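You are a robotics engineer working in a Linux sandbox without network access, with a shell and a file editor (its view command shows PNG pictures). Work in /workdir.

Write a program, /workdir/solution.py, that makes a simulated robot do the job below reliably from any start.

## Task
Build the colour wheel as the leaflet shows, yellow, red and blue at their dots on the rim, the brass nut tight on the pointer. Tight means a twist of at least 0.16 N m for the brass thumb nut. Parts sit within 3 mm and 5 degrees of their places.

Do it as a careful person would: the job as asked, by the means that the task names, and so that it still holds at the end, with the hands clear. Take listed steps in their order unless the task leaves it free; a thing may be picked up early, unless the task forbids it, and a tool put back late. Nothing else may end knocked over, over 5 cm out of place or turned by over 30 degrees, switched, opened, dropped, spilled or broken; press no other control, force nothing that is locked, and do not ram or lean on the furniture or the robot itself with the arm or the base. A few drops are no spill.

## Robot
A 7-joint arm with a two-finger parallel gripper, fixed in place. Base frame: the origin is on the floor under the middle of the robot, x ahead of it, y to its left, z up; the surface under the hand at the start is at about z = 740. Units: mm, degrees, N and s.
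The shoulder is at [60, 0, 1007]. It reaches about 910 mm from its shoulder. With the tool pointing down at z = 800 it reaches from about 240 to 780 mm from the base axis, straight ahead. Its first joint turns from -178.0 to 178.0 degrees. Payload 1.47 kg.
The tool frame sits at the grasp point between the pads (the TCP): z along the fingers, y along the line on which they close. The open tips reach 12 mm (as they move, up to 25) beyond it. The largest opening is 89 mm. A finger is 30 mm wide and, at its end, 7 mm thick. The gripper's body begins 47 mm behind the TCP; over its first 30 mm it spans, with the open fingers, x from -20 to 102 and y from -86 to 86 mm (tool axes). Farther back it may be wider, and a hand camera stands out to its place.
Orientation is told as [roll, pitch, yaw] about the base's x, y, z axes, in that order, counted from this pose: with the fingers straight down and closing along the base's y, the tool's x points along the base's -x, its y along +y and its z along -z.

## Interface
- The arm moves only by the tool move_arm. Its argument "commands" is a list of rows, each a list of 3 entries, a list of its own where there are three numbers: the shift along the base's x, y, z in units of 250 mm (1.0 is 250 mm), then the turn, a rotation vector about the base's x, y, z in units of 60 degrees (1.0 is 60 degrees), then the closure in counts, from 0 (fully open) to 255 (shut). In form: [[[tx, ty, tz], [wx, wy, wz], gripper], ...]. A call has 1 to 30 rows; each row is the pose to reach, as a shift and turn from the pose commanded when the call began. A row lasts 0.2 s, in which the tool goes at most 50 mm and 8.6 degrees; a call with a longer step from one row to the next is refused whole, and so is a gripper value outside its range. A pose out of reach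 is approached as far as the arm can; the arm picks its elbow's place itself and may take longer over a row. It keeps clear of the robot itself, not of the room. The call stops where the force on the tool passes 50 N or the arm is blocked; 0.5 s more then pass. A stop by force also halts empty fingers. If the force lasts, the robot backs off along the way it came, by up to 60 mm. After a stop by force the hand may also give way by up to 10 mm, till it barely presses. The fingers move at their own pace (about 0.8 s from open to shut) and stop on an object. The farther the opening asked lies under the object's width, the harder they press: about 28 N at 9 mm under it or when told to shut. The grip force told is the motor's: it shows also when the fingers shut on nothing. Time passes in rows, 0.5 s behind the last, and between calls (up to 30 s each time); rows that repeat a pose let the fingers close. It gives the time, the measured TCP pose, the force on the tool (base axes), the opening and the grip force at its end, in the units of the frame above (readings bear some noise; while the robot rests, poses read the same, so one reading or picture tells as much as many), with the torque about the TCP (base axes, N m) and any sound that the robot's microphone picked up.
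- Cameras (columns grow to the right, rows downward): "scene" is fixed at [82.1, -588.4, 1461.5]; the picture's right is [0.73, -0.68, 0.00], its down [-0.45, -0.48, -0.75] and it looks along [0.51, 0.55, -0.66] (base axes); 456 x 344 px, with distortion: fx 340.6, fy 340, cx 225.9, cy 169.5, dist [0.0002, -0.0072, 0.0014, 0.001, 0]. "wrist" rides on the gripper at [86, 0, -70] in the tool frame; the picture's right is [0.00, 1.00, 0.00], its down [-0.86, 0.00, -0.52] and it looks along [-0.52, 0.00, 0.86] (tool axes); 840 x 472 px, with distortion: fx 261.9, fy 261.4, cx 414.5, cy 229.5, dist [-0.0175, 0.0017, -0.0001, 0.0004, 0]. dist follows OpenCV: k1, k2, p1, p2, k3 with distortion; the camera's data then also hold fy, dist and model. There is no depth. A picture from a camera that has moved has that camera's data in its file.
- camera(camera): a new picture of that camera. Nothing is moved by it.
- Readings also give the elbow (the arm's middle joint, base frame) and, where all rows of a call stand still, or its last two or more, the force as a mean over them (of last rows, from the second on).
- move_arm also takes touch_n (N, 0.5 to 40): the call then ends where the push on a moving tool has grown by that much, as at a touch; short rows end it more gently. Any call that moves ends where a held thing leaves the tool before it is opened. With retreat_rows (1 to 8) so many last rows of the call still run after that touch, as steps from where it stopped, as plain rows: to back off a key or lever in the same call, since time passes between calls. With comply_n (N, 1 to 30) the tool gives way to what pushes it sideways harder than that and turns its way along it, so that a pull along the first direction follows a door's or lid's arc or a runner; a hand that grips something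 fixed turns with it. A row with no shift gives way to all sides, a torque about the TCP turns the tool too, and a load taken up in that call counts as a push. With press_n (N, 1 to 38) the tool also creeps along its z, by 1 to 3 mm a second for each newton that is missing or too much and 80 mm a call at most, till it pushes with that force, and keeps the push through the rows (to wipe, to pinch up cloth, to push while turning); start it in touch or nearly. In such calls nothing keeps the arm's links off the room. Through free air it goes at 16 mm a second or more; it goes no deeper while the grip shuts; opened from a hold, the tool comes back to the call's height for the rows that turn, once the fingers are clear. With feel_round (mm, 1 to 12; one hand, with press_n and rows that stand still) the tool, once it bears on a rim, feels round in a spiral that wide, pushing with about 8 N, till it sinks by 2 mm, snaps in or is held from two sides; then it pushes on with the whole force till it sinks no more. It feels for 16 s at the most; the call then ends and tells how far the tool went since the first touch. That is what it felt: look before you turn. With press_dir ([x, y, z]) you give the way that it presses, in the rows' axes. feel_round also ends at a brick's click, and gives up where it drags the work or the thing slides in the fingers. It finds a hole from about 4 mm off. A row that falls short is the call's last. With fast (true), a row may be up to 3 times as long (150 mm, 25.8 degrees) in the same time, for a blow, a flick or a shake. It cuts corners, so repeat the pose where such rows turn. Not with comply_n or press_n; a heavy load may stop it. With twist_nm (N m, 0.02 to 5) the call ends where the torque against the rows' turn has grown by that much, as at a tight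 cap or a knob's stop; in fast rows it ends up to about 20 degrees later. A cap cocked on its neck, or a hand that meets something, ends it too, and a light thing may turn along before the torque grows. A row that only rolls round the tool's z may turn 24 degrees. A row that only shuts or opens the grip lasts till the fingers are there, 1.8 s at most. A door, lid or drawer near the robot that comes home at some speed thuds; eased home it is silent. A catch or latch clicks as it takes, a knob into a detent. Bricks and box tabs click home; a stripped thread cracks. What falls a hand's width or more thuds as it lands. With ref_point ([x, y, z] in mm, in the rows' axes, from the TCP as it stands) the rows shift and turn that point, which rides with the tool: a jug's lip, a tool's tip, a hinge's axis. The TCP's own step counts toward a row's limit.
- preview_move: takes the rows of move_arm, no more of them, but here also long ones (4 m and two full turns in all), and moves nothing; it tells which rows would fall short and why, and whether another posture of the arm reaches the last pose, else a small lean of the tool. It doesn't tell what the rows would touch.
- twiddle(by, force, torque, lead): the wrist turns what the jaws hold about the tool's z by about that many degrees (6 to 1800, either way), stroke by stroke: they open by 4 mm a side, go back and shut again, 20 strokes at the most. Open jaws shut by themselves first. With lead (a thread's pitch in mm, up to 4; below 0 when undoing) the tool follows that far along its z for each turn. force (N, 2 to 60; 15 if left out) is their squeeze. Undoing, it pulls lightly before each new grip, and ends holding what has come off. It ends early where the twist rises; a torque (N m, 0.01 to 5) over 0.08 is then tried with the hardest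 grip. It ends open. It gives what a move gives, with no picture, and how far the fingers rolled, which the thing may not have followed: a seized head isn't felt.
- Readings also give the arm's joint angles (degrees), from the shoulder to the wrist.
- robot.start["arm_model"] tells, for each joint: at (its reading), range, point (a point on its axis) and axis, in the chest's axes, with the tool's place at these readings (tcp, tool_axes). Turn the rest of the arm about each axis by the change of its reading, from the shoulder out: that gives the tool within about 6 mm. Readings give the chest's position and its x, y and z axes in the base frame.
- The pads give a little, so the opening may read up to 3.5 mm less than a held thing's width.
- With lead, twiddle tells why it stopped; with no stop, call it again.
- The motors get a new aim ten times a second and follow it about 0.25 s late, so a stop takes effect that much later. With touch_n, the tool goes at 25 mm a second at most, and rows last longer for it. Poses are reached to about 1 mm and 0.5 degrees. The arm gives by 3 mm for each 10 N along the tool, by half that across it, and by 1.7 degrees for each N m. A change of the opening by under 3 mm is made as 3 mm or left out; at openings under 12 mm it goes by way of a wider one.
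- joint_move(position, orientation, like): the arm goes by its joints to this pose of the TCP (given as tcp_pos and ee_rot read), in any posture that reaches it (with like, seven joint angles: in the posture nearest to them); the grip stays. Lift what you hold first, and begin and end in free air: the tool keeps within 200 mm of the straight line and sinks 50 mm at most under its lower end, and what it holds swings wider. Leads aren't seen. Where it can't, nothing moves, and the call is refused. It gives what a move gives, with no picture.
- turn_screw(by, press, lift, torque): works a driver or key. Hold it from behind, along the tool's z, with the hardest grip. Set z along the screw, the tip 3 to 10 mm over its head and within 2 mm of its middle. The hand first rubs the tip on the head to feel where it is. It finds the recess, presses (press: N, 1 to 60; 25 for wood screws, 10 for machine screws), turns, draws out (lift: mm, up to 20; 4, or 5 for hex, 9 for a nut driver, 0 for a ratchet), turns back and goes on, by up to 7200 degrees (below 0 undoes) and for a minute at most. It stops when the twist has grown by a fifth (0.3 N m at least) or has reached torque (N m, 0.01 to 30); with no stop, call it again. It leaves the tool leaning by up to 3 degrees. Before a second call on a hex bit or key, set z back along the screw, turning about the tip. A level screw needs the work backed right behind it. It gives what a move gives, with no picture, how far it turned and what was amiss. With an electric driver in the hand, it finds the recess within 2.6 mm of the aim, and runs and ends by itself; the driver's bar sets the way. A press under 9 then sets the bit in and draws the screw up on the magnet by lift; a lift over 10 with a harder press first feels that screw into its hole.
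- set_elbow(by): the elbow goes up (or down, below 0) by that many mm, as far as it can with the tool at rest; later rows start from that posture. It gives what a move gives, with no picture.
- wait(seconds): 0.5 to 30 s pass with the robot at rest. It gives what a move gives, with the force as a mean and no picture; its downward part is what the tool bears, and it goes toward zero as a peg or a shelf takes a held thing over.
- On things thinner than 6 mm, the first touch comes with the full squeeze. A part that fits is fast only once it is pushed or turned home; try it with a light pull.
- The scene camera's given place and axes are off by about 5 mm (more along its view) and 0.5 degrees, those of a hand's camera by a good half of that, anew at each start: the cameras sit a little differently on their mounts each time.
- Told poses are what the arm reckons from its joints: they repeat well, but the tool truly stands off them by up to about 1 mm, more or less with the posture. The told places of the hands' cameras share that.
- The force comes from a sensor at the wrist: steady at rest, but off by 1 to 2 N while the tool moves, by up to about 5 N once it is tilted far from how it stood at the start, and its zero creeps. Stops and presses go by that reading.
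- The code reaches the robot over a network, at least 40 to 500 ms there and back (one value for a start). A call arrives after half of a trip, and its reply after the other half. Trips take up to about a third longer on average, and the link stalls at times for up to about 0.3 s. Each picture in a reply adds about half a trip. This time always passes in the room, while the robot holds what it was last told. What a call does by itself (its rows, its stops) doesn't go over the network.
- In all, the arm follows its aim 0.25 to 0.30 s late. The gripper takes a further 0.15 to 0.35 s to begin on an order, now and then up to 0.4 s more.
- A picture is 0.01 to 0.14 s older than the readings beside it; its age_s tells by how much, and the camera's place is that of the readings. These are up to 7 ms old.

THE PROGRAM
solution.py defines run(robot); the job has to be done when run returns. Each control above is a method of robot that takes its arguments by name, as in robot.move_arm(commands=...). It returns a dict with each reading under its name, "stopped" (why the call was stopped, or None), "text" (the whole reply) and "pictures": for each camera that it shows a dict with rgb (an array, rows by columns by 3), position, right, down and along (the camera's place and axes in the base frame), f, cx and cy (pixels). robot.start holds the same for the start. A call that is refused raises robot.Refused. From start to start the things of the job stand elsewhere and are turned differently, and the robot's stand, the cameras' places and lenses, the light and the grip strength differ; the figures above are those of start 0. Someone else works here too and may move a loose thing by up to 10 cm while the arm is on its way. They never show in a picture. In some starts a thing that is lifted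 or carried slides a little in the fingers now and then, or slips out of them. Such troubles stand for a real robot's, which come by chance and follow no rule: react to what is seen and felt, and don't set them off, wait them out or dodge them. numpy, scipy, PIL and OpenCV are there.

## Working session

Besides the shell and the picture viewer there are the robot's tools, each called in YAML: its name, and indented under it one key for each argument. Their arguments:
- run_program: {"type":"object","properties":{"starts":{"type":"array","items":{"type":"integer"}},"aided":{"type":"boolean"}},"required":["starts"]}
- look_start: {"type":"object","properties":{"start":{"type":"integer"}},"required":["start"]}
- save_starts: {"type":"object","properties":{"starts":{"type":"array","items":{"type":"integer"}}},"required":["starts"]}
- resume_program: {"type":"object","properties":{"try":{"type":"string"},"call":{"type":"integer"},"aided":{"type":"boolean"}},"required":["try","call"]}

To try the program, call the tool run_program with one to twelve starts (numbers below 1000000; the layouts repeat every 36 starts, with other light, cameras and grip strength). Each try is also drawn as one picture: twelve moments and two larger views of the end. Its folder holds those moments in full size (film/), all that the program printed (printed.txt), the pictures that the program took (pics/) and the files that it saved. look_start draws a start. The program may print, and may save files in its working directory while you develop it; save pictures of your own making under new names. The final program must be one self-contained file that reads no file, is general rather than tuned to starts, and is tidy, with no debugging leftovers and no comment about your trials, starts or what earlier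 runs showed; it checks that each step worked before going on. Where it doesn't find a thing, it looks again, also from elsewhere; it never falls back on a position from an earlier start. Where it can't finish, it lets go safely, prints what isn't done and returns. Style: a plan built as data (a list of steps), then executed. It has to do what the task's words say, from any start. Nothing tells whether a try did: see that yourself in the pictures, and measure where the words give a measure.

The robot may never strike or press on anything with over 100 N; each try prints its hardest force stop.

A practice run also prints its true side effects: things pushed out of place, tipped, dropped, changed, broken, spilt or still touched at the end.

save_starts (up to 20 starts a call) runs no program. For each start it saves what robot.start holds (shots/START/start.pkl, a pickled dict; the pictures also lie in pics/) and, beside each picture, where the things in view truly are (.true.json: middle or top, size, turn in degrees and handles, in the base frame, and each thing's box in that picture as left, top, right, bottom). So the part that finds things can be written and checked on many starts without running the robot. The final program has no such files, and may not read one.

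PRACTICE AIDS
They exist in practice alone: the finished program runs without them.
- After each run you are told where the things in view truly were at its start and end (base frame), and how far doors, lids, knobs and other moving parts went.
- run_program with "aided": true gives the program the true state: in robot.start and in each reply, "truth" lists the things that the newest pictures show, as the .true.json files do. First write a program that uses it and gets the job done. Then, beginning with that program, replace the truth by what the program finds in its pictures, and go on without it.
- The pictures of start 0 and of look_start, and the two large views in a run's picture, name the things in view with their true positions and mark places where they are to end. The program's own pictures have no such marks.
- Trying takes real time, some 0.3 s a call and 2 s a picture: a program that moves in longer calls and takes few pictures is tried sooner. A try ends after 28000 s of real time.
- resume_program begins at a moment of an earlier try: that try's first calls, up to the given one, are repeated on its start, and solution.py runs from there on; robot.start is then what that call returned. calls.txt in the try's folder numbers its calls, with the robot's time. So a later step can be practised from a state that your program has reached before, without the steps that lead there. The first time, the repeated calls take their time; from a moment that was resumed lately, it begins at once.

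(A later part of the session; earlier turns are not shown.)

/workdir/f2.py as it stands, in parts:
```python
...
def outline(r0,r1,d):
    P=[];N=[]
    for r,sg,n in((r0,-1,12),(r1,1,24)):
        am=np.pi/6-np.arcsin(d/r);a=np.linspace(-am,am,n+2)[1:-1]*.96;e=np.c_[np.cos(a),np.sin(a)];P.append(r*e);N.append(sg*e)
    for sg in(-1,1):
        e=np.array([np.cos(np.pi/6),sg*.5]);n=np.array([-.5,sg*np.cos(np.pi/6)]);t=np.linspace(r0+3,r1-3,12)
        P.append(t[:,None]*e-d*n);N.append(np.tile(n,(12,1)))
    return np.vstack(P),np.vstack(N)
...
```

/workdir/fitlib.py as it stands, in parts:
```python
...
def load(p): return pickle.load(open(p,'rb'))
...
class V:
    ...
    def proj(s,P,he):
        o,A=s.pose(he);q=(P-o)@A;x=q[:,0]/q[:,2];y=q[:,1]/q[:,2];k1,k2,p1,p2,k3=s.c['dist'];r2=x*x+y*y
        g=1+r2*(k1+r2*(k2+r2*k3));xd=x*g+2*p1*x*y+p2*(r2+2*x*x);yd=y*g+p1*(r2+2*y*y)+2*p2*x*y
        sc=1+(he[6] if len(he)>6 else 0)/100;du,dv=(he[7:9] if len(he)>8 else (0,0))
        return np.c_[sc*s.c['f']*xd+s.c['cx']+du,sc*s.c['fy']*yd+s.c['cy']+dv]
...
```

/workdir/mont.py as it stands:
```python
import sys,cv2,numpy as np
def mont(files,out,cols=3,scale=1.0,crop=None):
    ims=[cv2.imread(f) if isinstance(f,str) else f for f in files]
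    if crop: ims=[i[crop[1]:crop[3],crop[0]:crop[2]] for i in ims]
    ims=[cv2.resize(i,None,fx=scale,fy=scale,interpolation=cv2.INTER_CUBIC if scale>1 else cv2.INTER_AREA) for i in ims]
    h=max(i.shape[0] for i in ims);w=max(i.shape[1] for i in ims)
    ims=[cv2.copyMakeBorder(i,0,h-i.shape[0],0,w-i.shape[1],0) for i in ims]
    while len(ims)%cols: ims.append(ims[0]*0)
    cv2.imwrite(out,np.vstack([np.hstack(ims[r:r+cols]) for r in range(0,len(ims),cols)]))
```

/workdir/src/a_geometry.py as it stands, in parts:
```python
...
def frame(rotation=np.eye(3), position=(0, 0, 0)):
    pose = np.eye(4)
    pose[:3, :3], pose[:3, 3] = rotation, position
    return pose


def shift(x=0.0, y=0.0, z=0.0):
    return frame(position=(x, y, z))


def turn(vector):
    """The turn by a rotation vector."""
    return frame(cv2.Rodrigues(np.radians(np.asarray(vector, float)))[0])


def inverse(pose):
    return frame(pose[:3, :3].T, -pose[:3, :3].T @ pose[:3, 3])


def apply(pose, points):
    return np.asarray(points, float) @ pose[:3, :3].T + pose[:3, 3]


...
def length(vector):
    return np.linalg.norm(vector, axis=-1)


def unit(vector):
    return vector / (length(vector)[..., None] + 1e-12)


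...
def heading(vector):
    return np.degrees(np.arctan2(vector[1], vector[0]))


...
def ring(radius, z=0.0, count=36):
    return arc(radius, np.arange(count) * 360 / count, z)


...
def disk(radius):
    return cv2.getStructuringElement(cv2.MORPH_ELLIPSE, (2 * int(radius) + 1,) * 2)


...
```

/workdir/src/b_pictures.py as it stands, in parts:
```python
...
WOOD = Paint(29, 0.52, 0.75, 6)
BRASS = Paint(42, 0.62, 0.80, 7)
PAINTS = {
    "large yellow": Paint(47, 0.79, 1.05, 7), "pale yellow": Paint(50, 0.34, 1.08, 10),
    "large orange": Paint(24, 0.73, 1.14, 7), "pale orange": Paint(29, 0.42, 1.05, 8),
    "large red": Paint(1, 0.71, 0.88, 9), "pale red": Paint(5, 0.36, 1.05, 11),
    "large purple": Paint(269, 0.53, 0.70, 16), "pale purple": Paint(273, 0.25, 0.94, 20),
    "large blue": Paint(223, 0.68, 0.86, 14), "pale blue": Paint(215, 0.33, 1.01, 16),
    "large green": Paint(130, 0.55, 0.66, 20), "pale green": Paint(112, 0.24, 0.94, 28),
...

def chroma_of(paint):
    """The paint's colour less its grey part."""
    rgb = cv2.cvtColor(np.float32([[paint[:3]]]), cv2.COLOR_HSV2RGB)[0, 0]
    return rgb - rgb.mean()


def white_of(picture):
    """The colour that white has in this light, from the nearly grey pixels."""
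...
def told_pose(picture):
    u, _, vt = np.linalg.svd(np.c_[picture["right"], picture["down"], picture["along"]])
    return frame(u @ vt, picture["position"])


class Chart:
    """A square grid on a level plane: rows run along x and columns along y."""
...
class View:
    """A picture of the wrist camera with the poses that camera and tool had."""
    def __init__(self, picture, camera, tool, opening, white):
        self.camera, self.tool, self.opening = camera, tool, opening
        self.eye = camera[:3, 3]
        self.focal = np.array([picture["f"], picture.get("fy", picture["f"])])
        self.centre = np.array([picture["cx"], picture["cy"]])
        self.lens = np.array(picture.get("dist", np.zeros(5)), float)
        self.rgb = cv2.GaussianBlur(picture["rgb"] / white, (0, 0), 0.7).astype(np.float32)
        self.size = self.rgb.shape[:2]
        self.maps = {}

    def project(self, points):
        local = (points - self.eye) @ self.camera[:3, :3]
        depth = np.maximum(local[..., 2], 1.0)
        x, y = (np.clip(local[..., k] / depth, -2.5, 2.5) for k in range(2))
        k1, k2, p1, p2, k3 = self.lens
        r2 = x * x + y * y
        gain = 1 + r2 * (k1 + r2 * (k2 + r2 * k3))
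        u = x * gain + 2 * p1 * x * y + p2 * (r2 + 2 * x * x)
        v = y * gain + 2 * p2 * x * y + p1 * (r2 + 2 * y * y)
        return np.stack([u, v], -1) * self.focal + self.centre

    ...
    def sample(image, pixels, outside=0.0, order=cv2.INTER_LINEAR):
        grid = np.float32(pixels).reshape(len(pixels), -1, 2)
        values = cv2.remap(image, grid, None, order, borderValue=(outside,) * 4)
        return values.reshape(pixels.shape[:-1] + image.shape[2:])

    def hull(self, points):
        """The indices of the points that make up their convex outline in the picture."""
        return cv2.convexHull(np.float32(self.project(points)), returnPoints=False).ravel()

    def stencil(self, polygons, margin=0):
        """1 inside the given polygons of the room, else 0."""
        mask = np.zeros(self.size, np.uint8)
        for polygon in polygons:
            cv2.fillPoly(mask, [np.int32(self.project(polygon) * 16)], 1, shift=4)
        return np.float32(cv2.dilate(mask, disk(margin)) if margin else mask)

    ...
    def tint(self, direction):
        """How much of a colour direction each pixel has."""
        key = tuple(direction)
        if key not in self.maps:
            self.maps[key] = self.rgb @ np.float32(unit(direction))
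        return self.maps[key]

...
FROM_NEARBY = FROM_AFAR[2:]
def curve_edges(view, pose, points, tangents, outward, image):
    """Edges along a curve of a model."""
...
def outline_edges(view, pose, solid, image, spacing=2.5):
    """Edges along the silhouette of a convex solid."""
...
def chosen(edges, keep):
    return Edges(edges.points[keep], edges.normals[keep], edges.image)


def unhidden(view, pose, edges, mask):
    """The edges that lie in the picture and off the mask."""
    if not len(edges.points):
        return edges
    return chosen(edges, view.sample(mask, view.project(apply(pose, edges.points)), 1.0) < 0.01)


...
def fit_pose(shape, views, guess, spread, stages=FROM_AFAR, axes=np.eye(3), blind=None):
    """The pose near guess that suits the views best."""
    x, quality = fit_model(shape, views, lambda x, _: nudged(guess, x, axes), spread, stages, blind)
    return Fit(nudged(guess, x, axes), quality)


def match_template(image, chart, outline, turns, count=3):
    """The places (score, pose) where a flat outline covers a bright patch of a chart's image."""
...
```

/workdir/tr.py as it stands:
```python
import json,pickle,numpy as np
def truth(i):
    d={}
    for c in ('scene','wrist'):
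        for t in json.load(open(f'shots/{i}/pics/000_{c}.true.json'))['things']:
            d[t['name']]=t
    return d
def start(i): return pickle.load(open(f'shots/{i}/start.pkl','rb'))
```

View /workdir/v/m1.png

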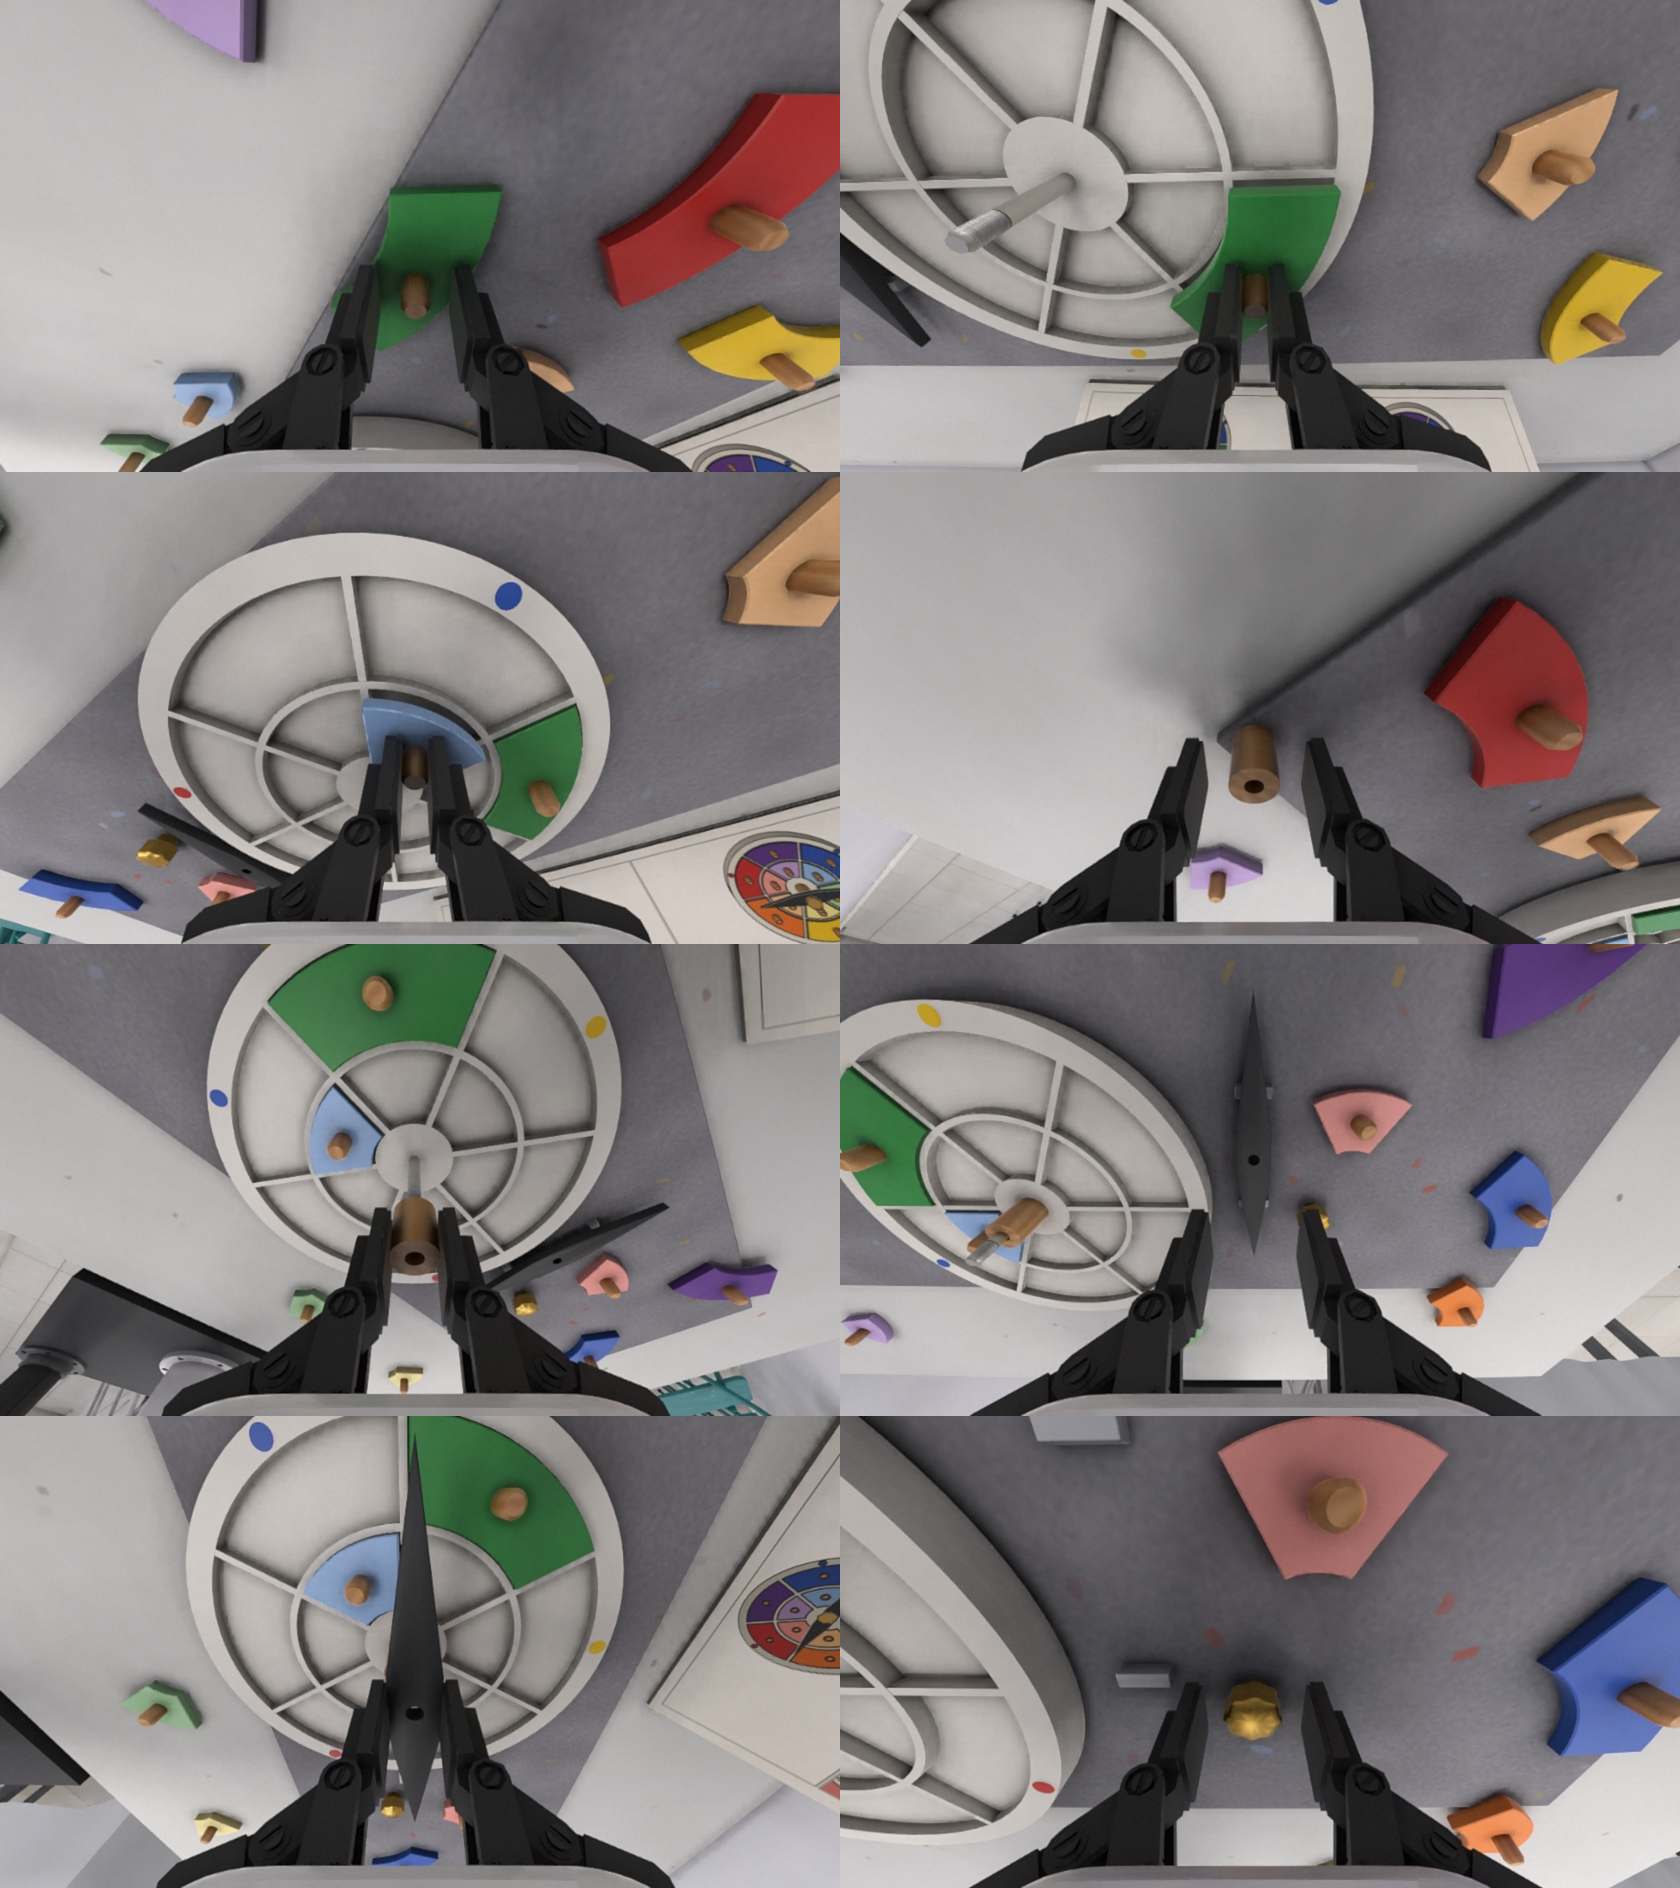

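```bash
cd /workdir && cat f1.py; cat f2.py | head -120; cat runs/006_start4/printed.txt | tail -30 | cut -c1-420
```

```text
from fitlib import *
vs=[V(load(f'runs/005_start4/d{k:02d}.pkl')) for k in range(12)]
for v in vs[:3]:
    R=rot_of(v.d['rot']);print(R.T@(v.o-v.d['tcp']),np.round(R.T@v.A,4).tolist())
def model(g):
    # returns points, outward(dark) dirs
    cx,cy,z,yaw,Ro,Ri,r1,r0,rh,w,dz=g
    P=[];N=[];I=[]
    def circ(r,sg,n,i,zz):
        a=np.radians(np.concatenate([np.linspace(-22,22,n)+60*k for k in range(6)])+yaw)
        P.append(np.c_[cx+r*np.cos(a),cy+r*np.sin(a),0*a+zz]);N.append(sg*np.c_[np.cos(a),np.sin(a),0*a]);I.append(0*a+i)
    circ(Ro,1,12,0,z);circ(Ri,-1,12,1,z);circ(r1,1,8,2,z+dz);circ(r0,-1,8,3,z+dz);circ(rh,1,4,4,z+dz)
    for k in range(6):
        a=np.radians(yaw+30+60*k);e=np.array([np.cos(a),np.sin(a),0]);n=np.array([-e[1],e[0],0]);r=np.r_[np.linspace(32,64,6),np.linspace(80,114,6)]
        for sg in(-1,1):
            P.append(np.array([cx,cy,z+dz])+r[:,None]*e+sg*w*n);N.append(np.tile(sg*n,(12,1)));I.append(0*r+5)
    return np.vstack(P),np.vstack(N),np.concatenate(I)
def find(v,he,g,rng):
    P,N,I=model(g);uv=v.proj(P,he);T=np.cross(N,[0,0,1.]);t=v.proj(P+T*.5,he)-uv;t/=np.linalg.norm(t,axis=1)[:,None]
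    n=np.c_[-t[:,1],t[:,0]];n*=np.sign(((v.proj(P+N*.5,he)-uv)*n).sum(1))[:,None]
    s=np.arange(-rng,rng+.01,.25);Q=uv[:,None]+s[None,:,None]*n[:,None]
    pr=sum(map_coordinates(v.gray,[(Q+k*t[:,None])[...,1],(Q+k*t[:,None])[...,0]],order=3,prefilter=False) for k in(-1.5,0,1.5))/3
    gr=-np.gradient(pr,.25,axis=1);j=gr[:,1:-1].argmax(1)+1;i=np.arange(len(j));a,b,c=gr[i,j-1],gr[i,j],gr[i,j+1]
    off=s[j]+.25*np.clip(.5*(a-c)/(a-2*b+c-1e-9),-1,1)
    ok=(b>3)&(j>1)&(j<len(s)-2)&(uv[:,1]>6)&(uv[:,1]<280)
    return ok,uv+off[:,None]*n,n
g=np.array([575,90,770,0,135,121,74,70,26,1.7,0.]);he=np.zeros(9)
for mode,rng in[(0,6),(0,4),(0,3),(0,2),(0,2),(1,2),(1,2),(2,2),(2,2)]:
    M=[find(v,he,g,rng) for v in vs]
    def res(x,sep=False):
        P,_,I=model(x[:11]);out=[]
        for k,(v,(ok,q,n)) in enumerate(zip(vs,M)):
            h=x[11:20].copy()
            if mode<1: h[6:]=0
            if mode==2: h[:6]+=x[20+6*k:26+6*k]
            out.append(((v.proj(P,h)-q)*n).sum(1)[ok])
        if sep: return out
        if mode==2: out.append(x[20:]/np.tile([.3,.3,.3,.05,.05,.05],12)*.5)
        return np.concatenate(out)
    x=np.r_[g,he,np.zeros(72 if mode==2 else 0)]
    r=least_squares(res,x,loss='soft_l1',f_scale=.3);g=r.x[:11];he=r.x[11:20]
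    print(mode,np.round(g,2),np.round(he,2),np.round([np.median(abs(o)) for o in res(r.x,True)],2))
print(np.round(r.x[20:].reshape(12,6),2))
np.save('he5.npy',he)
from mont import mont
mont([v.rect([g[0],g[1],g[2]],145,.35,he)[:,:,::-1].copy() for v in (vs[1],vs[4])],'v/a.png',2)
from fitlib import *
from mont import mont
import sys
he=np.array([-0.1,-2.14,1.11,0.03,0.12,-0.04])
def outline(r0,r1,d):
    P=[];N=[]
    for r,sg,n in((r0,-1,12),(r1,1,24)):
        am=np.pi/6-np.arcsin(d/r);a=np.linspace(-am,am,n+2)[1:-1]*.96;e=np.c_[np.cos(a),np.sin(a)];P.append(r*e);N.append(sg*e)
    for sg in(-1,1):
        e=np.array([np.cos(np.pi/6),sg*.5]);n=np.array([-.5,sg*np.cos(np.pi/6)]);t=np.linspace(r0+3,r1-3,12)
        P.append(t[:,None]*e-d*n);N.append(np.tile(n,(12,1)))
    return np.vstack(P),np.vstack(N)
def run(names,c,yaw,g0):
    vs=[V(load(f'runs/005_start4/{n}.pkl')) for n in names]
    # g: x,y,z0,yaw,r0,r1,d,h,rk,kr,ktop,cham
    def model(g,v):
        x,y,zt,yaw,r0,r1,d,h,rk,kr,kt,ch=g;R=Rot.from_euler('z',yaw,degrees=True).as_matrix();o=v.pose(he)[0]
        P,N=outline(r0,r1,d);P=np.c_[P-[g0[4],0],np.zeros(len(P))]@R.T+[x,y,zt];N=np.c_[N,0*N[:,0]]@R.T
        B=P-[0,0,h]
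        k=np.array([rk-g0[4],0,0])@R.T+[x,y,zt];az=np.arctan2(*(o-k)[1::-1]);D=np.hypot(*(o-k)[:2]);t=np.arccos(kr/D)
        KP=[];KN=[];KT=[]
        for a in np.linspace(-t,t,9)*.8+az: e=np.array([np.cos(a),np.sin(a),0]);KP.append(k+kr*e);KN.append(e);KT.append(np.cross(e,[0,0,1]))
        for a in (az-t,az+t):
            for z in np.linspace(4,14,4): e=np.array([np.cos(a),np.sin(a),0]);KP.append(k+kr*e+[0,0,z]);KN.append(e);KT.append([0,0,1])
        for a in np.linspace(-1,1,9)*1.+az+np.pi: e=np.array([np.cos(a),np.sin(a),0]);KP.append(k+(kr-ch)*e+[0,0,kt]);KN.append(e);KT.append(np.cross(e,[0,0,1]))
        T=np.cross(N,[0,0,1.])
        return np.vstack([P,B,KP]),np.vstack([N,N,KN]),np.vstack([T,T,KT]),len(P),((o-P)*N).sum(1)>0
    def find(v,g,rng):
        P,N,T,m,front=model(g,v);uv=v.proj(P,he);t=v.proj(P+T*.5,he)-uv;t/=np.linalg.norm(t,axis=1)[:,None]
        n=np.c_[-t[:,1],t[:,0]];n*=np.sign(((v.proj(P+N*.5,he)-uv)*n).sum(1))[:,None]
        w=abs(((uv[:m]-uv[m:2*m])*n[:m]).sum(1))
        s=np.arange(-rng,rng+.01,.25);Q=uv[:,None]+s[None,:,None]*n[:,None]
        pr=np.stack([sum(map_coordinates(v.col[...,ch],[(Q+k*t[:,None])[...,1],(Q+k*t[:,None])[...,0]],order=3,prefilter=False) for k in(-1,0,1))/3 for ch in range(3)],-1)
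        pc=pr/(pr.sum(-1,keepdims=True)+30)*300
        gr=np.linalg.norm(np.gradient(pr,.25,axis=1),axis=-1);gc=np.linalg.norm(np.gradient(pc,.25,axis=1),axis=-1);gr[m:2*m]=gc[m:2*m]
        j=gr[:,1:-1].argmax(1)+1;i=np.arange(len(j));a,b,c=gr[i,j-1],gr[i,j],gr[i,j+1]
        off=s[j]+.25*np.clip(.5*(a-c)/(a-2*b+c-1e-9),-1,1)
        ok=(b>3)&(j>1)&(j<len(s)-2)&(uv[:,1]>6)&(uv[:,1]<285)
        ok[:m]&=~front|(w>3);ok[m:2*m]&=front&(w>3)
        return ok,uv+off[:,None]*n,n
    g=np.array([*c,yaw,*g0[:4],*g0[4:]],float)
    for rng in (6,5,4,3,2,2,2,2):
        M=[find(v,g,rng) for v in vs]
        def res(x): return np.concatenate([((v.proj(model(np.r_[x[:11],g[11]],v)[0],he)-q)*n).sum(1)[ok] for v,(ok,q,n) in zip(vs,M)])
        r=least_squares(res,g[:11],loss='soft_l1',f_scale=.3);g[:11]=r.x
    print(names,np.round(g,2).tolist(),np.median(abs(r.fun)))
    ims=[]
    for v,(ok,q,n) in zip(vs,M):
        uv=v.proj(model(g,v)[0],he);cc=uv.mean(0).astype(int);x0,y0=cc[0]-80,max(0,cc[1]-80)
        im=cv2.resize(v.c['rgb'][y0:y0+160,x0:x0+160,::-1],None,fx=3,fy=3,interpolation=cv2.INTER_CUBIC)
        for p in uv[ok]: cv2.circle(im,tuple(((p-[x0,y0]+.5)*3-.5).round().astype(int).tolist()),1,(0,0,255),-1)
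        ims.append(im)
    return ims
ims=run([f'lg{k}' for k in range(4)],[466,359,757],2,[76,119.5,3,8,96,7,19,2])
ims+=run([f'pb{k}' for k in range(4)],[390,164,748],2,[28,70,3,8,50,7,19,2])
ims+=run([f'pg{k}' for k in range(4)],[343,8,748],-121,[28,70,3,8,50,7,19,2])
mont(ims,'v/a.png',4)
force: [0.0, 0.0, -0.1]
mean force: [0.1, -0.02, -0.05]
torque: [-0.01, 0.01, 0.01]
width: 0.0
finger_force: 21.5
joint angles: [30.7, 19.0, -22.3, 114.0, 9.3, 48.8, 3.2]
elbow: [192.1, 55.1, 1268.1]
chest position: [0.0, 0.1, 1006.8]
chest axes: [[1.0, 0.0, 0.0], [0.0, 1.0, 0.0], [0.0, 0.0, 1.0]]
fingers rolled: 0.0
strokes: 0
stopped: the jaws are shut, and hold nothing
TRUTH [{'name': 'wheel pointer', 'centre': [633.0, 89.0, 778.0], 'size': [200.0, 24.0, 8.0], 'yaw': 105.0, 'tilt': 178, 'foot_top_z': [772.0, 784.0]}, {'name': 'brass thumb nut', 'centre': [606.0, 74.0, 779.0], 'size': [26.0, 26.0, 21.0], 'yaw': 140.0, 'tilt': 97, 'foot_top_z': [765.0, 793.0]}, {'name': 'colour wheel disc', 'centre': [569.0, 87.0, 786.0], 'size': [270.0, 270.0, 75.0], 'yaw': -90.0, 'tilt': 0, 'foot_t
t: 167.1
tcp_pos: [573.9, 88.8, 852.9]
ee_rot: [0.1, -0.1, -179.9]
force: [0.0, 0.0, -0.1]
mean force: [0.08, -0.05, -0.03]
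torque: [0.0, 0.01, 0.01]
width: 0.0
finger_force: 22.1
joint angles: [30.7, 19.0, -22.3, 114.0, 9.3, 48.8, 3.2]
elbow: [192.1, 55.1, 1268.1]
chest position: [0.0, 0.1, 1006.8]
chest axes: [[1.0, 0.0, 0.0], [0.0, 1.0, 0.0], [0.0, 0.0, 1.0]]
fingers rolled: 0.0
strokes: 0
stopped: the jaws are shut, and hold nothing
TRUTH [{'name': 'wheel pointer', 'centre': [633.0, 89.0, 778.0], 'size': [200.0, 24.0, 8.0], 'yaw': 105.0, 'tilt': 178, 'foot_top_z': [772.0, 784.0]}, {'name': 'brass thumb nut', 'centre': [606.0, 74.0, 779.0], 'size': [26.0, 26.0, 21.0], 'yaw': 140.0, 'tilt': 97, 'foot_top_z': [765.0, 793.0]}, {'name': 'colour wheel disc', 'centre': [569.0, 87.0, 786.0], 'size': [270.0, 270.0, 75.0], 'yaw': -90.0, 'tilt': 0, 'foot_t
go [573.9  88.8 932.9] [ 1.000e-01 -1.000e-01 -1.799e+02] {} -> [573.5, 88.3, 933.3] [0.0, -0.2, -180.0] F [0.0, 0.1, 0.1] T [-0.02, 0.01, 0.0] w 50.0 0.0 None J [31.1, 12.5, -23.0, 108.3, 5.6, 60.5, 5.8] t 169.2
```

```bash
cd /workdir && python -c "
from mont import *
from fitlib import *
he=np.array([-0.1,-2.14,1.11,0.03,0.12,-0.04])
ims=[]
for n in ['005_start4/nut0','005_start4/nut1','005_start4/nut2','005_start4/nut3','006_start4/nut_pre','006_start4/nut_lift','006_start4/nut_over','006_start4/end']:
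    v=V(load('runs/'+n+'.pkl'))
    p=v.proj(np.array([[548.5,-132.5,762.]]),he)[0]
    if 'lift' in n or 'over' in n: p=np.array([414,295])
    if 'end' in n: p=v.proj(np.array([[606,74,779.]]),he)[0]
    x,y=p.astype(int);ims.append(v.c['rgb'][y-48:y+48,x-48:x+48,::-1].copy())
mont(ims,'v/a.png',4,4)
from tr import *
s=start(0)
for j in s['arm_model']['joints'] if 'joints' in s['arm_model'] else s['arm_model']: print(j)
print({tuple(np.round(start(i)['chest position'],0)) for i in range(36)})
print([tuple(start(i)['tcp_pos']) for i in range(8)])
print(start(0)['pictures']['wrist'].keys())
"
```

```text
at
range
point
axis
slides
tcp
tool_axes
{(np.float64(0.0), np.float64(0.0), np.float64(1007.0))}
[(331.5, 135.5, 1035.2), (284.7, 335.8, 1080.7), (203.9, 413.2, 1040.5), (430.8, 316.0, 1031.8), (459.1, 59.2, 997.9), (468.8, -159.0, 1022.8), (340.4, 157.6, 1067.9), (379.9, 375.3, 1059.9)]
dict_keys(['position', 'right', 'down', 'along', 'f', 'cx', 'cy', 'fy', 'dist', 'model', 'age_s', 'rgb'])
```

View /workdir/v/a.png

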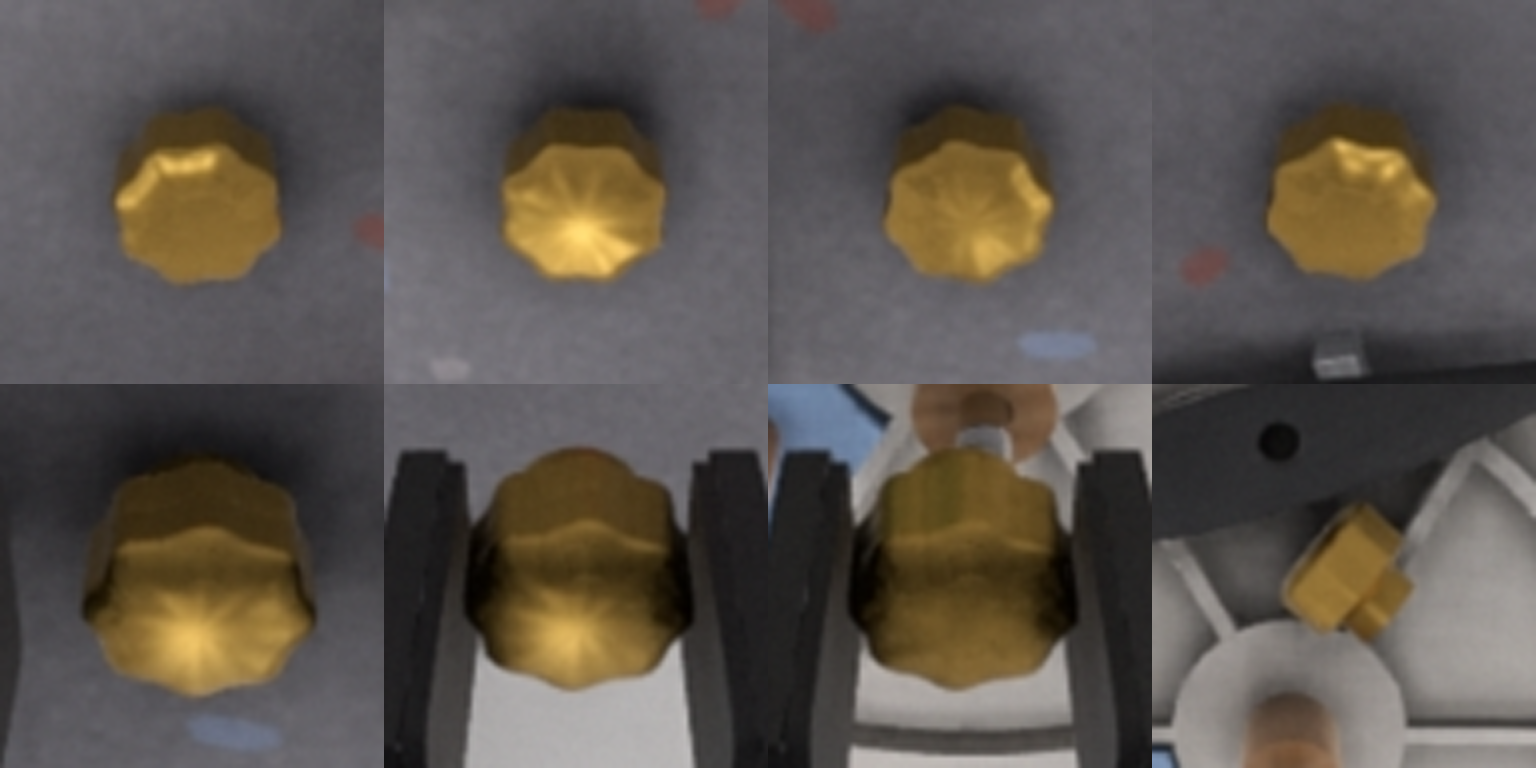

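```bash
cd /workdir && python -c "
from tr import *
print(start(0)['arm_model']['range'])"
cat > src/c_shapes.py <<'EOF'


# ---------------------------------------------------------------- the disc and the parts

def prism(outline, bottom, top, layers=2):
    return np.concatenate([outline + Z * z for z in np.linspace(bottom, top, layers)])


def between(start, end, count):
    return np.linspace(start, end, count + 2)[1:-1]


class Disc:
    """The origin lies in the middle, level with the ribs; x points to the yellow dot."""

    RADIUS, HEIGHT, POCKET_DEPTH, POST_HEIGHT = 135.0, 23.0, 7.0, 52.0
    DOTS = {"large yellow": 0, "large blue": 120, "large red": -120}

    def __init__(self):
        points, outward = [], []
        for sector in range(0, 360, 60):
            for radius, sense, count in ((135, 1, 14), (120.7, -1, 12), (74.9, 1, 8),
                                         (70.8, -1, 8), (27, 1, 4)):
                angles = sector + between(-26, 26, count)
                points.append(arc(radius, angles))
                outward.append(arc(sense, angles))
            for side in (-1, 1):
                rib = turn(Z * (sector + 30))
                radii = np.r_[between(28, 69, 6), between(76, 119, 6)]
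                points.append(apply(rib, np.outer(radii, X) + 2.0 * side * Y))
                outward.append(apply(rib, np.tile(side * Y, (len(radii), 1))))
        self.points, self.outward = np.concatenate(points), np.concatenate(outward)
        self.cloud = np.concatenate([ring(radius, 0, 90) for radius in (135, 121, 73, 27)]
                                    + [prism(ring(4, 0, 6), 0, self.POST_HEIGHT, 14)])

    def edges(self, view, pose, fine):
        return [curve_edges(view, pose, self.points, np.cross(self.outward, Z), self.outward,
                            view.grey)]

    def dot_strength(self, view, pose):
        """How clearly each of the three dots shows at its place."""
        return np.array([
            view.sample(view.likeness(PAINTS[name]),
                        view.project(apply(pose, arc(128, [angle]) + ring(2.5, 0, 6)))).mean()
            for name, angle in self.DOTS.items()])

    def sighting(self, view, height):
        """Where a view shows the bright rim, turned by its dots; None if there is no such rim."""
        chart = Chart((600, 0, height), (400, 650), 3)
        image = view.sample(view.grey, view.project(chart.points))
        radii = length(np.mgrid[-50:51, -50:51].T * chart.pitch)
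        rim, beyond = abs(radii - 128) < 6, abs(radii - 143) < 6
        contrast = cv2.filter2D(image, -1, np.float32(rim / rim.sum() - beyond / beyond.sum()))
        centre = chart.points[np.unravel_index(contrast.argmax(), contrast.shape)]
        poses = [shift(*centre) @ turn(Z * angle) for angle in np.arange(0, 360, 1.5)]
        pose = max(poses, key=lambda pose: self.dot_strength(view, pose).sum())
        return pose if self.dot_strength(view, pose).sum() > 0.5 else None


class Part:
    """A loose part. Its z axis points up when it is seated.

    solids: convex point sets that make it up. bottom: the z of its underside.
    width: what the fingers measure. seat: its place in the frame of the disc.
    holds: for each lean of the tool against its axis, the z at which the fingertips end.
    """

    pose = None             # where it was last seen
    seated = False
    spins = range(0, 360, 15)

    @cached_property
    def cloud(self):
        return np.concatenate(self.solids)

    @cached_property
    def radius(self):
        return length(self.cloud[:, :2]).max()

    def likeness(self, view):
        return view.likeness(self.paint)

    def image(self, view, fine):
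        return view.tint(chroma_of(self.paint)) if fine else self.likeness(view)

    def silhouette(self, view, pose, solids=None):
        placed = [apply(pose, solid) for solid in solids or self.solids]
        return [solid[view.hull(solid)] for solid in placed]

    def hole_edges(self, view, pose, radius, z, facing):
        """The rim of a dark hole in the face at z, if that face is turned to the camera."""
        points = ring(radius, z, 24)
        inward = ring(-1, 0, 24)
        seen = facing * unit(apply(inverse(pose), view.eye) - Z * z)[2] > 0.35
        edges = curve_edges(view, pose, points, np.cross(inward, Z), inward, view.grey)
        return chosen(edges, np.full(len(points), seen))

    def plate_edges(self, view, pose, fine, top):
        """The silhouette of a plate: its lower rim where its wall faces the camera."""
        facing = np.sum((apply(inverse(pose), view.eye) - self.outline) * self.outward, 1) > 0
        upper, lower = self.outline + Z * top, self.outline + Z * self.bottom
        edges = curve_edges(view, pose, np.where(facing[:, None], lower, upper),
                            np.cross(self.outward, Z), self.outward, self.image(view, fine))
        wall = view.project(apply(pose, upper)) - view.project(apply(pose, lower))
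        wall = abs(np.sum(wall * edges.normals, 1))
        return chosen(edges, ~(fine & facing & (wall > 0.8) & (wall < 3)))


class Segment(Part):
    """The origin lies at the foot of the knob; x points away from the middle of the wheel."""

    RADII = {"large": (76.0, 98.0, 120.0), "pale": (28.0, 49.0, 70.0)}      # inner, knob, outer
    HEADINGS = {"yellow": 0, "orange": -60, "red": -120, "purple": 180, "blue": 120, "green": 60}
    INSET = 2.8
    bottom, width = -9.0, 12.8
    holds = {lean: 2.5 + FINGER_HALF_WIDTH * np.sin(np.radians(lean)) for lean in (0, 10, 19, 28)}

    def __init__(self, name):
        size, colour = name.split()
        inner, knob, outer = self.RADII[size]
        self.name, self.paint = name, PAINTS[name]
        self.seat = (turn(Z * self.HEADINGS[colour])
                     @ shift(x=knob, z=-Disc.POCKET_DEPTH - self.bottom))

        def rim(radius, shares):
            return arc(radius, shares * (30 - np.degrees(np.arcsin(self.INSET / radius))))

        far, near = (between(-1, 1, int(radius / 2.5)) for radius in (outer, inner))
        left, right = (between(*(rim(radius, np.array([side]))[0] for radius in (outer, inner)), 16)
                       for side in (1, -1))
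        self.outline = np.r_[rim(outer, far), left, rim(inner, -near), right[::-1]] - knob * X
        self.outward = np.r_[unit(rim(outer, far)), arc(1, [120] * 16),
                             -unit(rim(inner, -near)), arc(1, [-120] * 16)]
        self.tops = [np.concatenate([rim(radius, np.linspace(start, start + 0.5, 4))
                                     for radius in np.linspace(inner, outer, 5)]) - knob * X
                     for start in (-1, -0.5, 0, 0.5)]
        self.knob = np.r_[prism(ring(6.5, 0, 20), 0, 16, 3), ring(4.8, 18, 20)]
        self.solids = [prism(top, self.bottom, 0) for top in self.tops] + [self.knob]

    def edges(self, view, pose, fine):
        knob = view.stencil(self.silhouette(view, pose, [self.knob]), 2)
        sets = [unhidden(view, pose, self.plate_edges(view, pose, fine, 0), knob)]
        if fine:
            contrast = 0.75 * rgb_of(WOOD) - rgb_of(self.paint)
            edges = outline_edges(view, pose, self.knob, view.tint(contrast))
            plate = cv2.erode(view.stencil(self.silhouette(view, pose, self.tops)), disk(3))
            sets.append(unhidden(view, pose, edges, 1 - plate))
        return sets

    def guesses(self, view, chart):
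        image = view.sample(self.likeness(view), view.project(chart.points))
        return match_template(image, chart, self.outline, np.arange(0, 360, 10))


class Sleeve(Part):
    """The origin lies in its middle."""

    name, paint = "sleeve", WOOD
    bottom, width = -14.5, 21.9
    seat = shift(z=14.5)
    solids = [prism(ring(11, 0, 48), -14.5, 14.5, 4)]

    def edges(self, view, pose, fine):
        sets = [outline_edges(view, pose, self.solids[0], self.image(view, fine))]
        if fine:
            sets += [self.hole_edges(view, pose, 4.3, 14.5 * end, end) for end in (-1, 1)]
        return sets


class Nut(Part):
    """The origin lies in the middle of its eight-lobed head; the shank points down."""

    name, paint = "nut", BRASS
    bottom, width = -14.0, 25.0
    seat = shift(z=29 + 8 + 14)
    solids = [np.r_[prism(ring(12.9, 0, 8), -7, 6, 3), ring(11.5, 7, 8)],
              prism(ring(8, 0, 32), -14, -7)]

    def edges(self, view, pose, fine):
        sets = [unhidden(view, pose, outline_edges(view, pose, solid, self.image(view, fine)),
                         view.stencil(self.silhouette(view, pose, [other])))
                for solid, other in (self.solids, self.solids[::-1])]
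        if fine:
            sets.append(self.hole_edges(view, pose, 4.0, self.bottom, -1))
        return sets


class Pointer(Part):
    """The origin lies in the middle of its hole; x runs along it."""

    name = "pointer"
    bottom, width = -4.0, 24.0
    seat = shift(z=29 + 4) @ turn(Z * 90)
    spins = (0, 180)
    CORNERS = np.array([(100, 0.4, 0), (20, 12, 0), (-20, 12, 0), (-100, 0.4, 0),
                        (-100, -0.4, 0), (-20, -12, 0), (20, -12, 0), (100, -0.4, 0)])

    def __init__(self):
        sides = list(zip(self.CORNERS, np.roll(self.CORNERS, -1, 0)))
        points = [between(start, end, int(length(end - start) / 3)) for start, end in sides]
        self.outline = np.concatenate(points)
        self.outward = np.repeat([unit(np.cross(end - start, Z)) for start, end in sides],
                                 [len(side) for side in points], 0)
        self.solids = [prism(np.r_[self.outline[::2], self.CORNERS], -4, 4)]

    def likeness(self, view):
        return view.blackness

    def image(self, view, fine):
        return view.tint(-np.ones(3))

    def edges(self, view, pose, fine):
        sets = [self.plate_edges(view, pose, fine, 4)]
        if fine:
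            sets.append(self.hole_edges(view, pose, 4.2, 4, 1))
        return sets
EOF
python - <<'EOF'
import re
p='/workdir/src/b_pictures.py';s=open(p).read()
s=s.replace('''def chroma_of(paint):
    """The paint's colour less its grey part."""
    rgb = cv2.cvtColor(np.float32([[paint[:3]]]), cv2.COLOR_HSV2RGB)[0, 0]
    return rgb - rgb.mean()
''','''def rgb_of(paint):
    return cv2.cvtColor(np.float32([[paint[:3]]]), cv2.COLOR_HSV2RGB)[0, 0]


def chroma_of(paint):
    """The paint's colour less its grey part."""
    return rgb_of(paint) - rgb_of(paint).mean()
''')
s=s.replace('''        self.eye = camera[:3, 3]
''','')
s=s.replace('''    def project(self, points):''','''    @property
    def eye(self):
        return self.camera[:3, 3]

    def project(self, points):''')
open(p,'w').write(s)
EOF
cat > lib.py <<'EOF'
# dev: load src pieces into one namespace
import glob,pickle,time,sys
for _f in sorted(glob.glob('/workdir/src/[a-y]_*.py')): exec(compile(open(_f).read(),_f,'exec'))
from mont import mont
np.set_printoptions(precision=2,suppress=True,linewidth=170)
NOM=frame(np.array([[0,-.8559,-.5172],[1,0,0],[0,-.5172,.8559]]),(86.3,0,-69.5))
M4=frame(turn([0.03,0.12,-0.04])[:3,:3],(-0.1,-2.14,1.11))
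def oldview(n,white=None,mount=M4):
    d=pickle.load(open('/workdir/runs/'+n+'.pkl','rb'));c=d['pic'];t=told_pose(c)
    return View(c,t@mount,t@inverse(NOM),d['width'],white_of(c) if white is None else white)
def pv(p):
    return np.r_[p[:3,3],heading(p[:3,0]),np.degrees(np.arcsin(np.clip(p[:2,2],-1,1)))]
def draw(view,items,size=None,scale=3,blind=None):
    "items: (shape,pose)"
    im=np.uint8(np.clip(view.rgb*200,0,255))[:,:,::-1]
    pts=[]
    for k,(sh,p) in enumerate(items):
        m=view.hand if blind is None or k else np.maximum(view.hand,blind)
        for e in sh.edges(view,p,True):
            e=unhidden(view,p,e,m)
            if len(e.points): pts.append(view.project(apply(p,e.points)))
    pts=np.concatenate(pts) if pts else np.array([[420.,236]])
    o=np.zeros(2,int)
    if size:
        c=((pts.min(0)+pts.max(0))/2).astype(int);o=np.clip(c-size//2,0,[840-size,472-size]);im=im[o[1]:o[1]+size,o[0]:o[0]+size]
    im=cv2.resize(im,None,fx=scale,fy=scale,interpolation=cv2.INTER_CUBIC)
    for q in pts: cv2.circle(im,tuple(int(a) for a in (((q-o+.5)*scale-.5)*16).round()),14,(255,0,255),-1,cv2.LINE_AA,4)
    return im
EOF
cat > t1.py <<'EOF'
from lib import *
disc=Disc()
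v=oldview('004_start4/hi0');W=white_of(pickle.load(open('runs/004_start4/hi0.pkl','rb'))['pic']);print(W)
for n in ('004_start4/hi0','004_start4/hi1','005_start4/d01'):
    v=oldview(n,W);t=time.time();g=disc.sighting(v,772);t1=time.time()
    f=fit_pose(disc,[v],g,[5,5,5,.3,.3,3]);print(pv(g),pv(f.pose),f.quality,disc.dot_strength(v,f.pose),t1-t,time.time()-t1)
ims=[]
for name,tag,c in (('large green','lg',(463,359)),('pale blue','pb',(388,164)),('pale green','pg',(344,10))):
    s=Segment(name);vs=[oldview(f'005_start4/{tag}{k}',W) for k in range(4)]
    for v in vs:
        t=time.time();g=s.guesses(v,Chart((*c,755),(150,150),1.5));t1=time.time()
        f=fit_pose(s,[v],g[0][1],[10,10,10,10,10,10]);print(name,[round(float(a[0]),2) for a in g],pv(g[0][1]),pv(f.pose),round(f.quality,2),round(t1-t,2),round(time.time()-t1,2))
        ims.append(draw(v,[(s,f.pose)],160))
    f=fit_pose(s,vs,f.pose,[10]*6,FROM_NEARBY);print('  all',pv(f.pose),f.quality)
mont(ims,'v/a.png',4)
EOF
python t1.py
```

```text
[[-175.0, 175.0], [-116.0, 118.0], [-175.0, 175.0], [-3.0, 181.0], [-175.0, 175.0], [-95.0, 178.0], [-175.0, 175.0]]
[182.42 179.6  179.69]
[575.  88. 772.   0.   0.   0.] [573.96  89.35 771.54   0.1    0.    -0.03] 0.9600275650186997 [0.87 1.   0.99] 0.08007335662841797 0.013521671295166016
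[575.  88. 772.   0.   0.   0.] [574.15  89.24 772.04   0.16   0.05  -0.09] 0.9817793010359646 [0.98 0.99 1.  ] 0.07204747200012207 0.011970043182373047
[575.  88. 772.   0.   0.   0.] [574.39  89.22 771.7    0.15  -0.03  -0.06] 0.9900074796768732 [1. 1. 1.] 0.07269573211669922 0.011877775192260742
large green [0.88, 0.49, 0.45] [466. 359. 755.   0.   0.   0.] [465.78 358.57 756.75   1.28   0.87  -0.56] 0.82 0.08 0.01
large green [0.91, 0.48, 0.43] [466.  357.5 755.    0.    0.    0. ] [465.97 357.86 756.96   2.08   0.74   0.57] 0.83 0.08 0.01
large green [0.88, 0.46, 0.42] [467.5 357.5 755.    0.    0.    0. ] [466.9  357.72 757.37   1.7    0.25   0.08] 0.87 0.08 0.01
large green [0.85, 0.42, 0.39] [467.5 359.  755.    0.    0.    0. ] [467.37 358.91 757.54   1.93   0.65  -0.09] 0.88 0.08 0.01
  all [466.5  358.14 758.31   1.79  -0.13  -0.15] 0.7449249295112926
pale blue [0.8, 0.33, 0.34] [383.5 162.5 755.    0.    0.    0. ] [391.41 163.5  744.88   2.17  -2.82  -0.3 ] 0.82 0.05 0.01
pale blue [0.79, 0.31, 0.23] [386.5 168.5 755.    0.    0.    0. ] [389.14 163.05 748.66   2.34   0.2   -0.91] 0.77 0.05 0.01
pale blue [0.8, 0.25, 0.32] [392.5 165.5 755.    0.    0.    0. ] [388.1  163.03 748.     2.62   0.15   0.26] 0.74 0.05 0.01
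pale blue [0.78, 0.22, 0.2] [391.  159.5 755.    0.    0.    0. ] [387.09 167.18 743.41   0.49   1.67  -2.99] 0.65 0.05 0.01
  all [388.79 163.31 749.28   2.36  -0.17  -0.84] 0.6679751518132163
pale green [0.82, 0.29, 0.38] [ 342.5    2.5  755.  -120.     0.     0. ] [ 343.31    8.85  747.02 -119.83    1.76   -1.32] 0.77 0.05 0.01
pale green [0.81, 0.26, 0.36] [ 348.5    8.5  755.  -120.     0.     0. ] [ 342.27    7.52  748.17 -121.16    0.15   -0.58] 0.79 0.05 0.01
pale green [0.8, 0.39, 0.32] [ 344.   13.  755. -120.    0.    0.] [ 343.12    7.08  748.62 -120.57   -0.24   -0.63] 0.83 0.05 0.01
pale green [0.78, 0.46, 0.36] [ 338.   10.  755. -120.    0.    0.] [ 343.84    7.65  748.25 -121.2     1.28    1.03] 0.71 0.05 0.01
  all [ 343.15    7.66  749.16 -120.64    0.28    0.02] 0.7089042425335202
```

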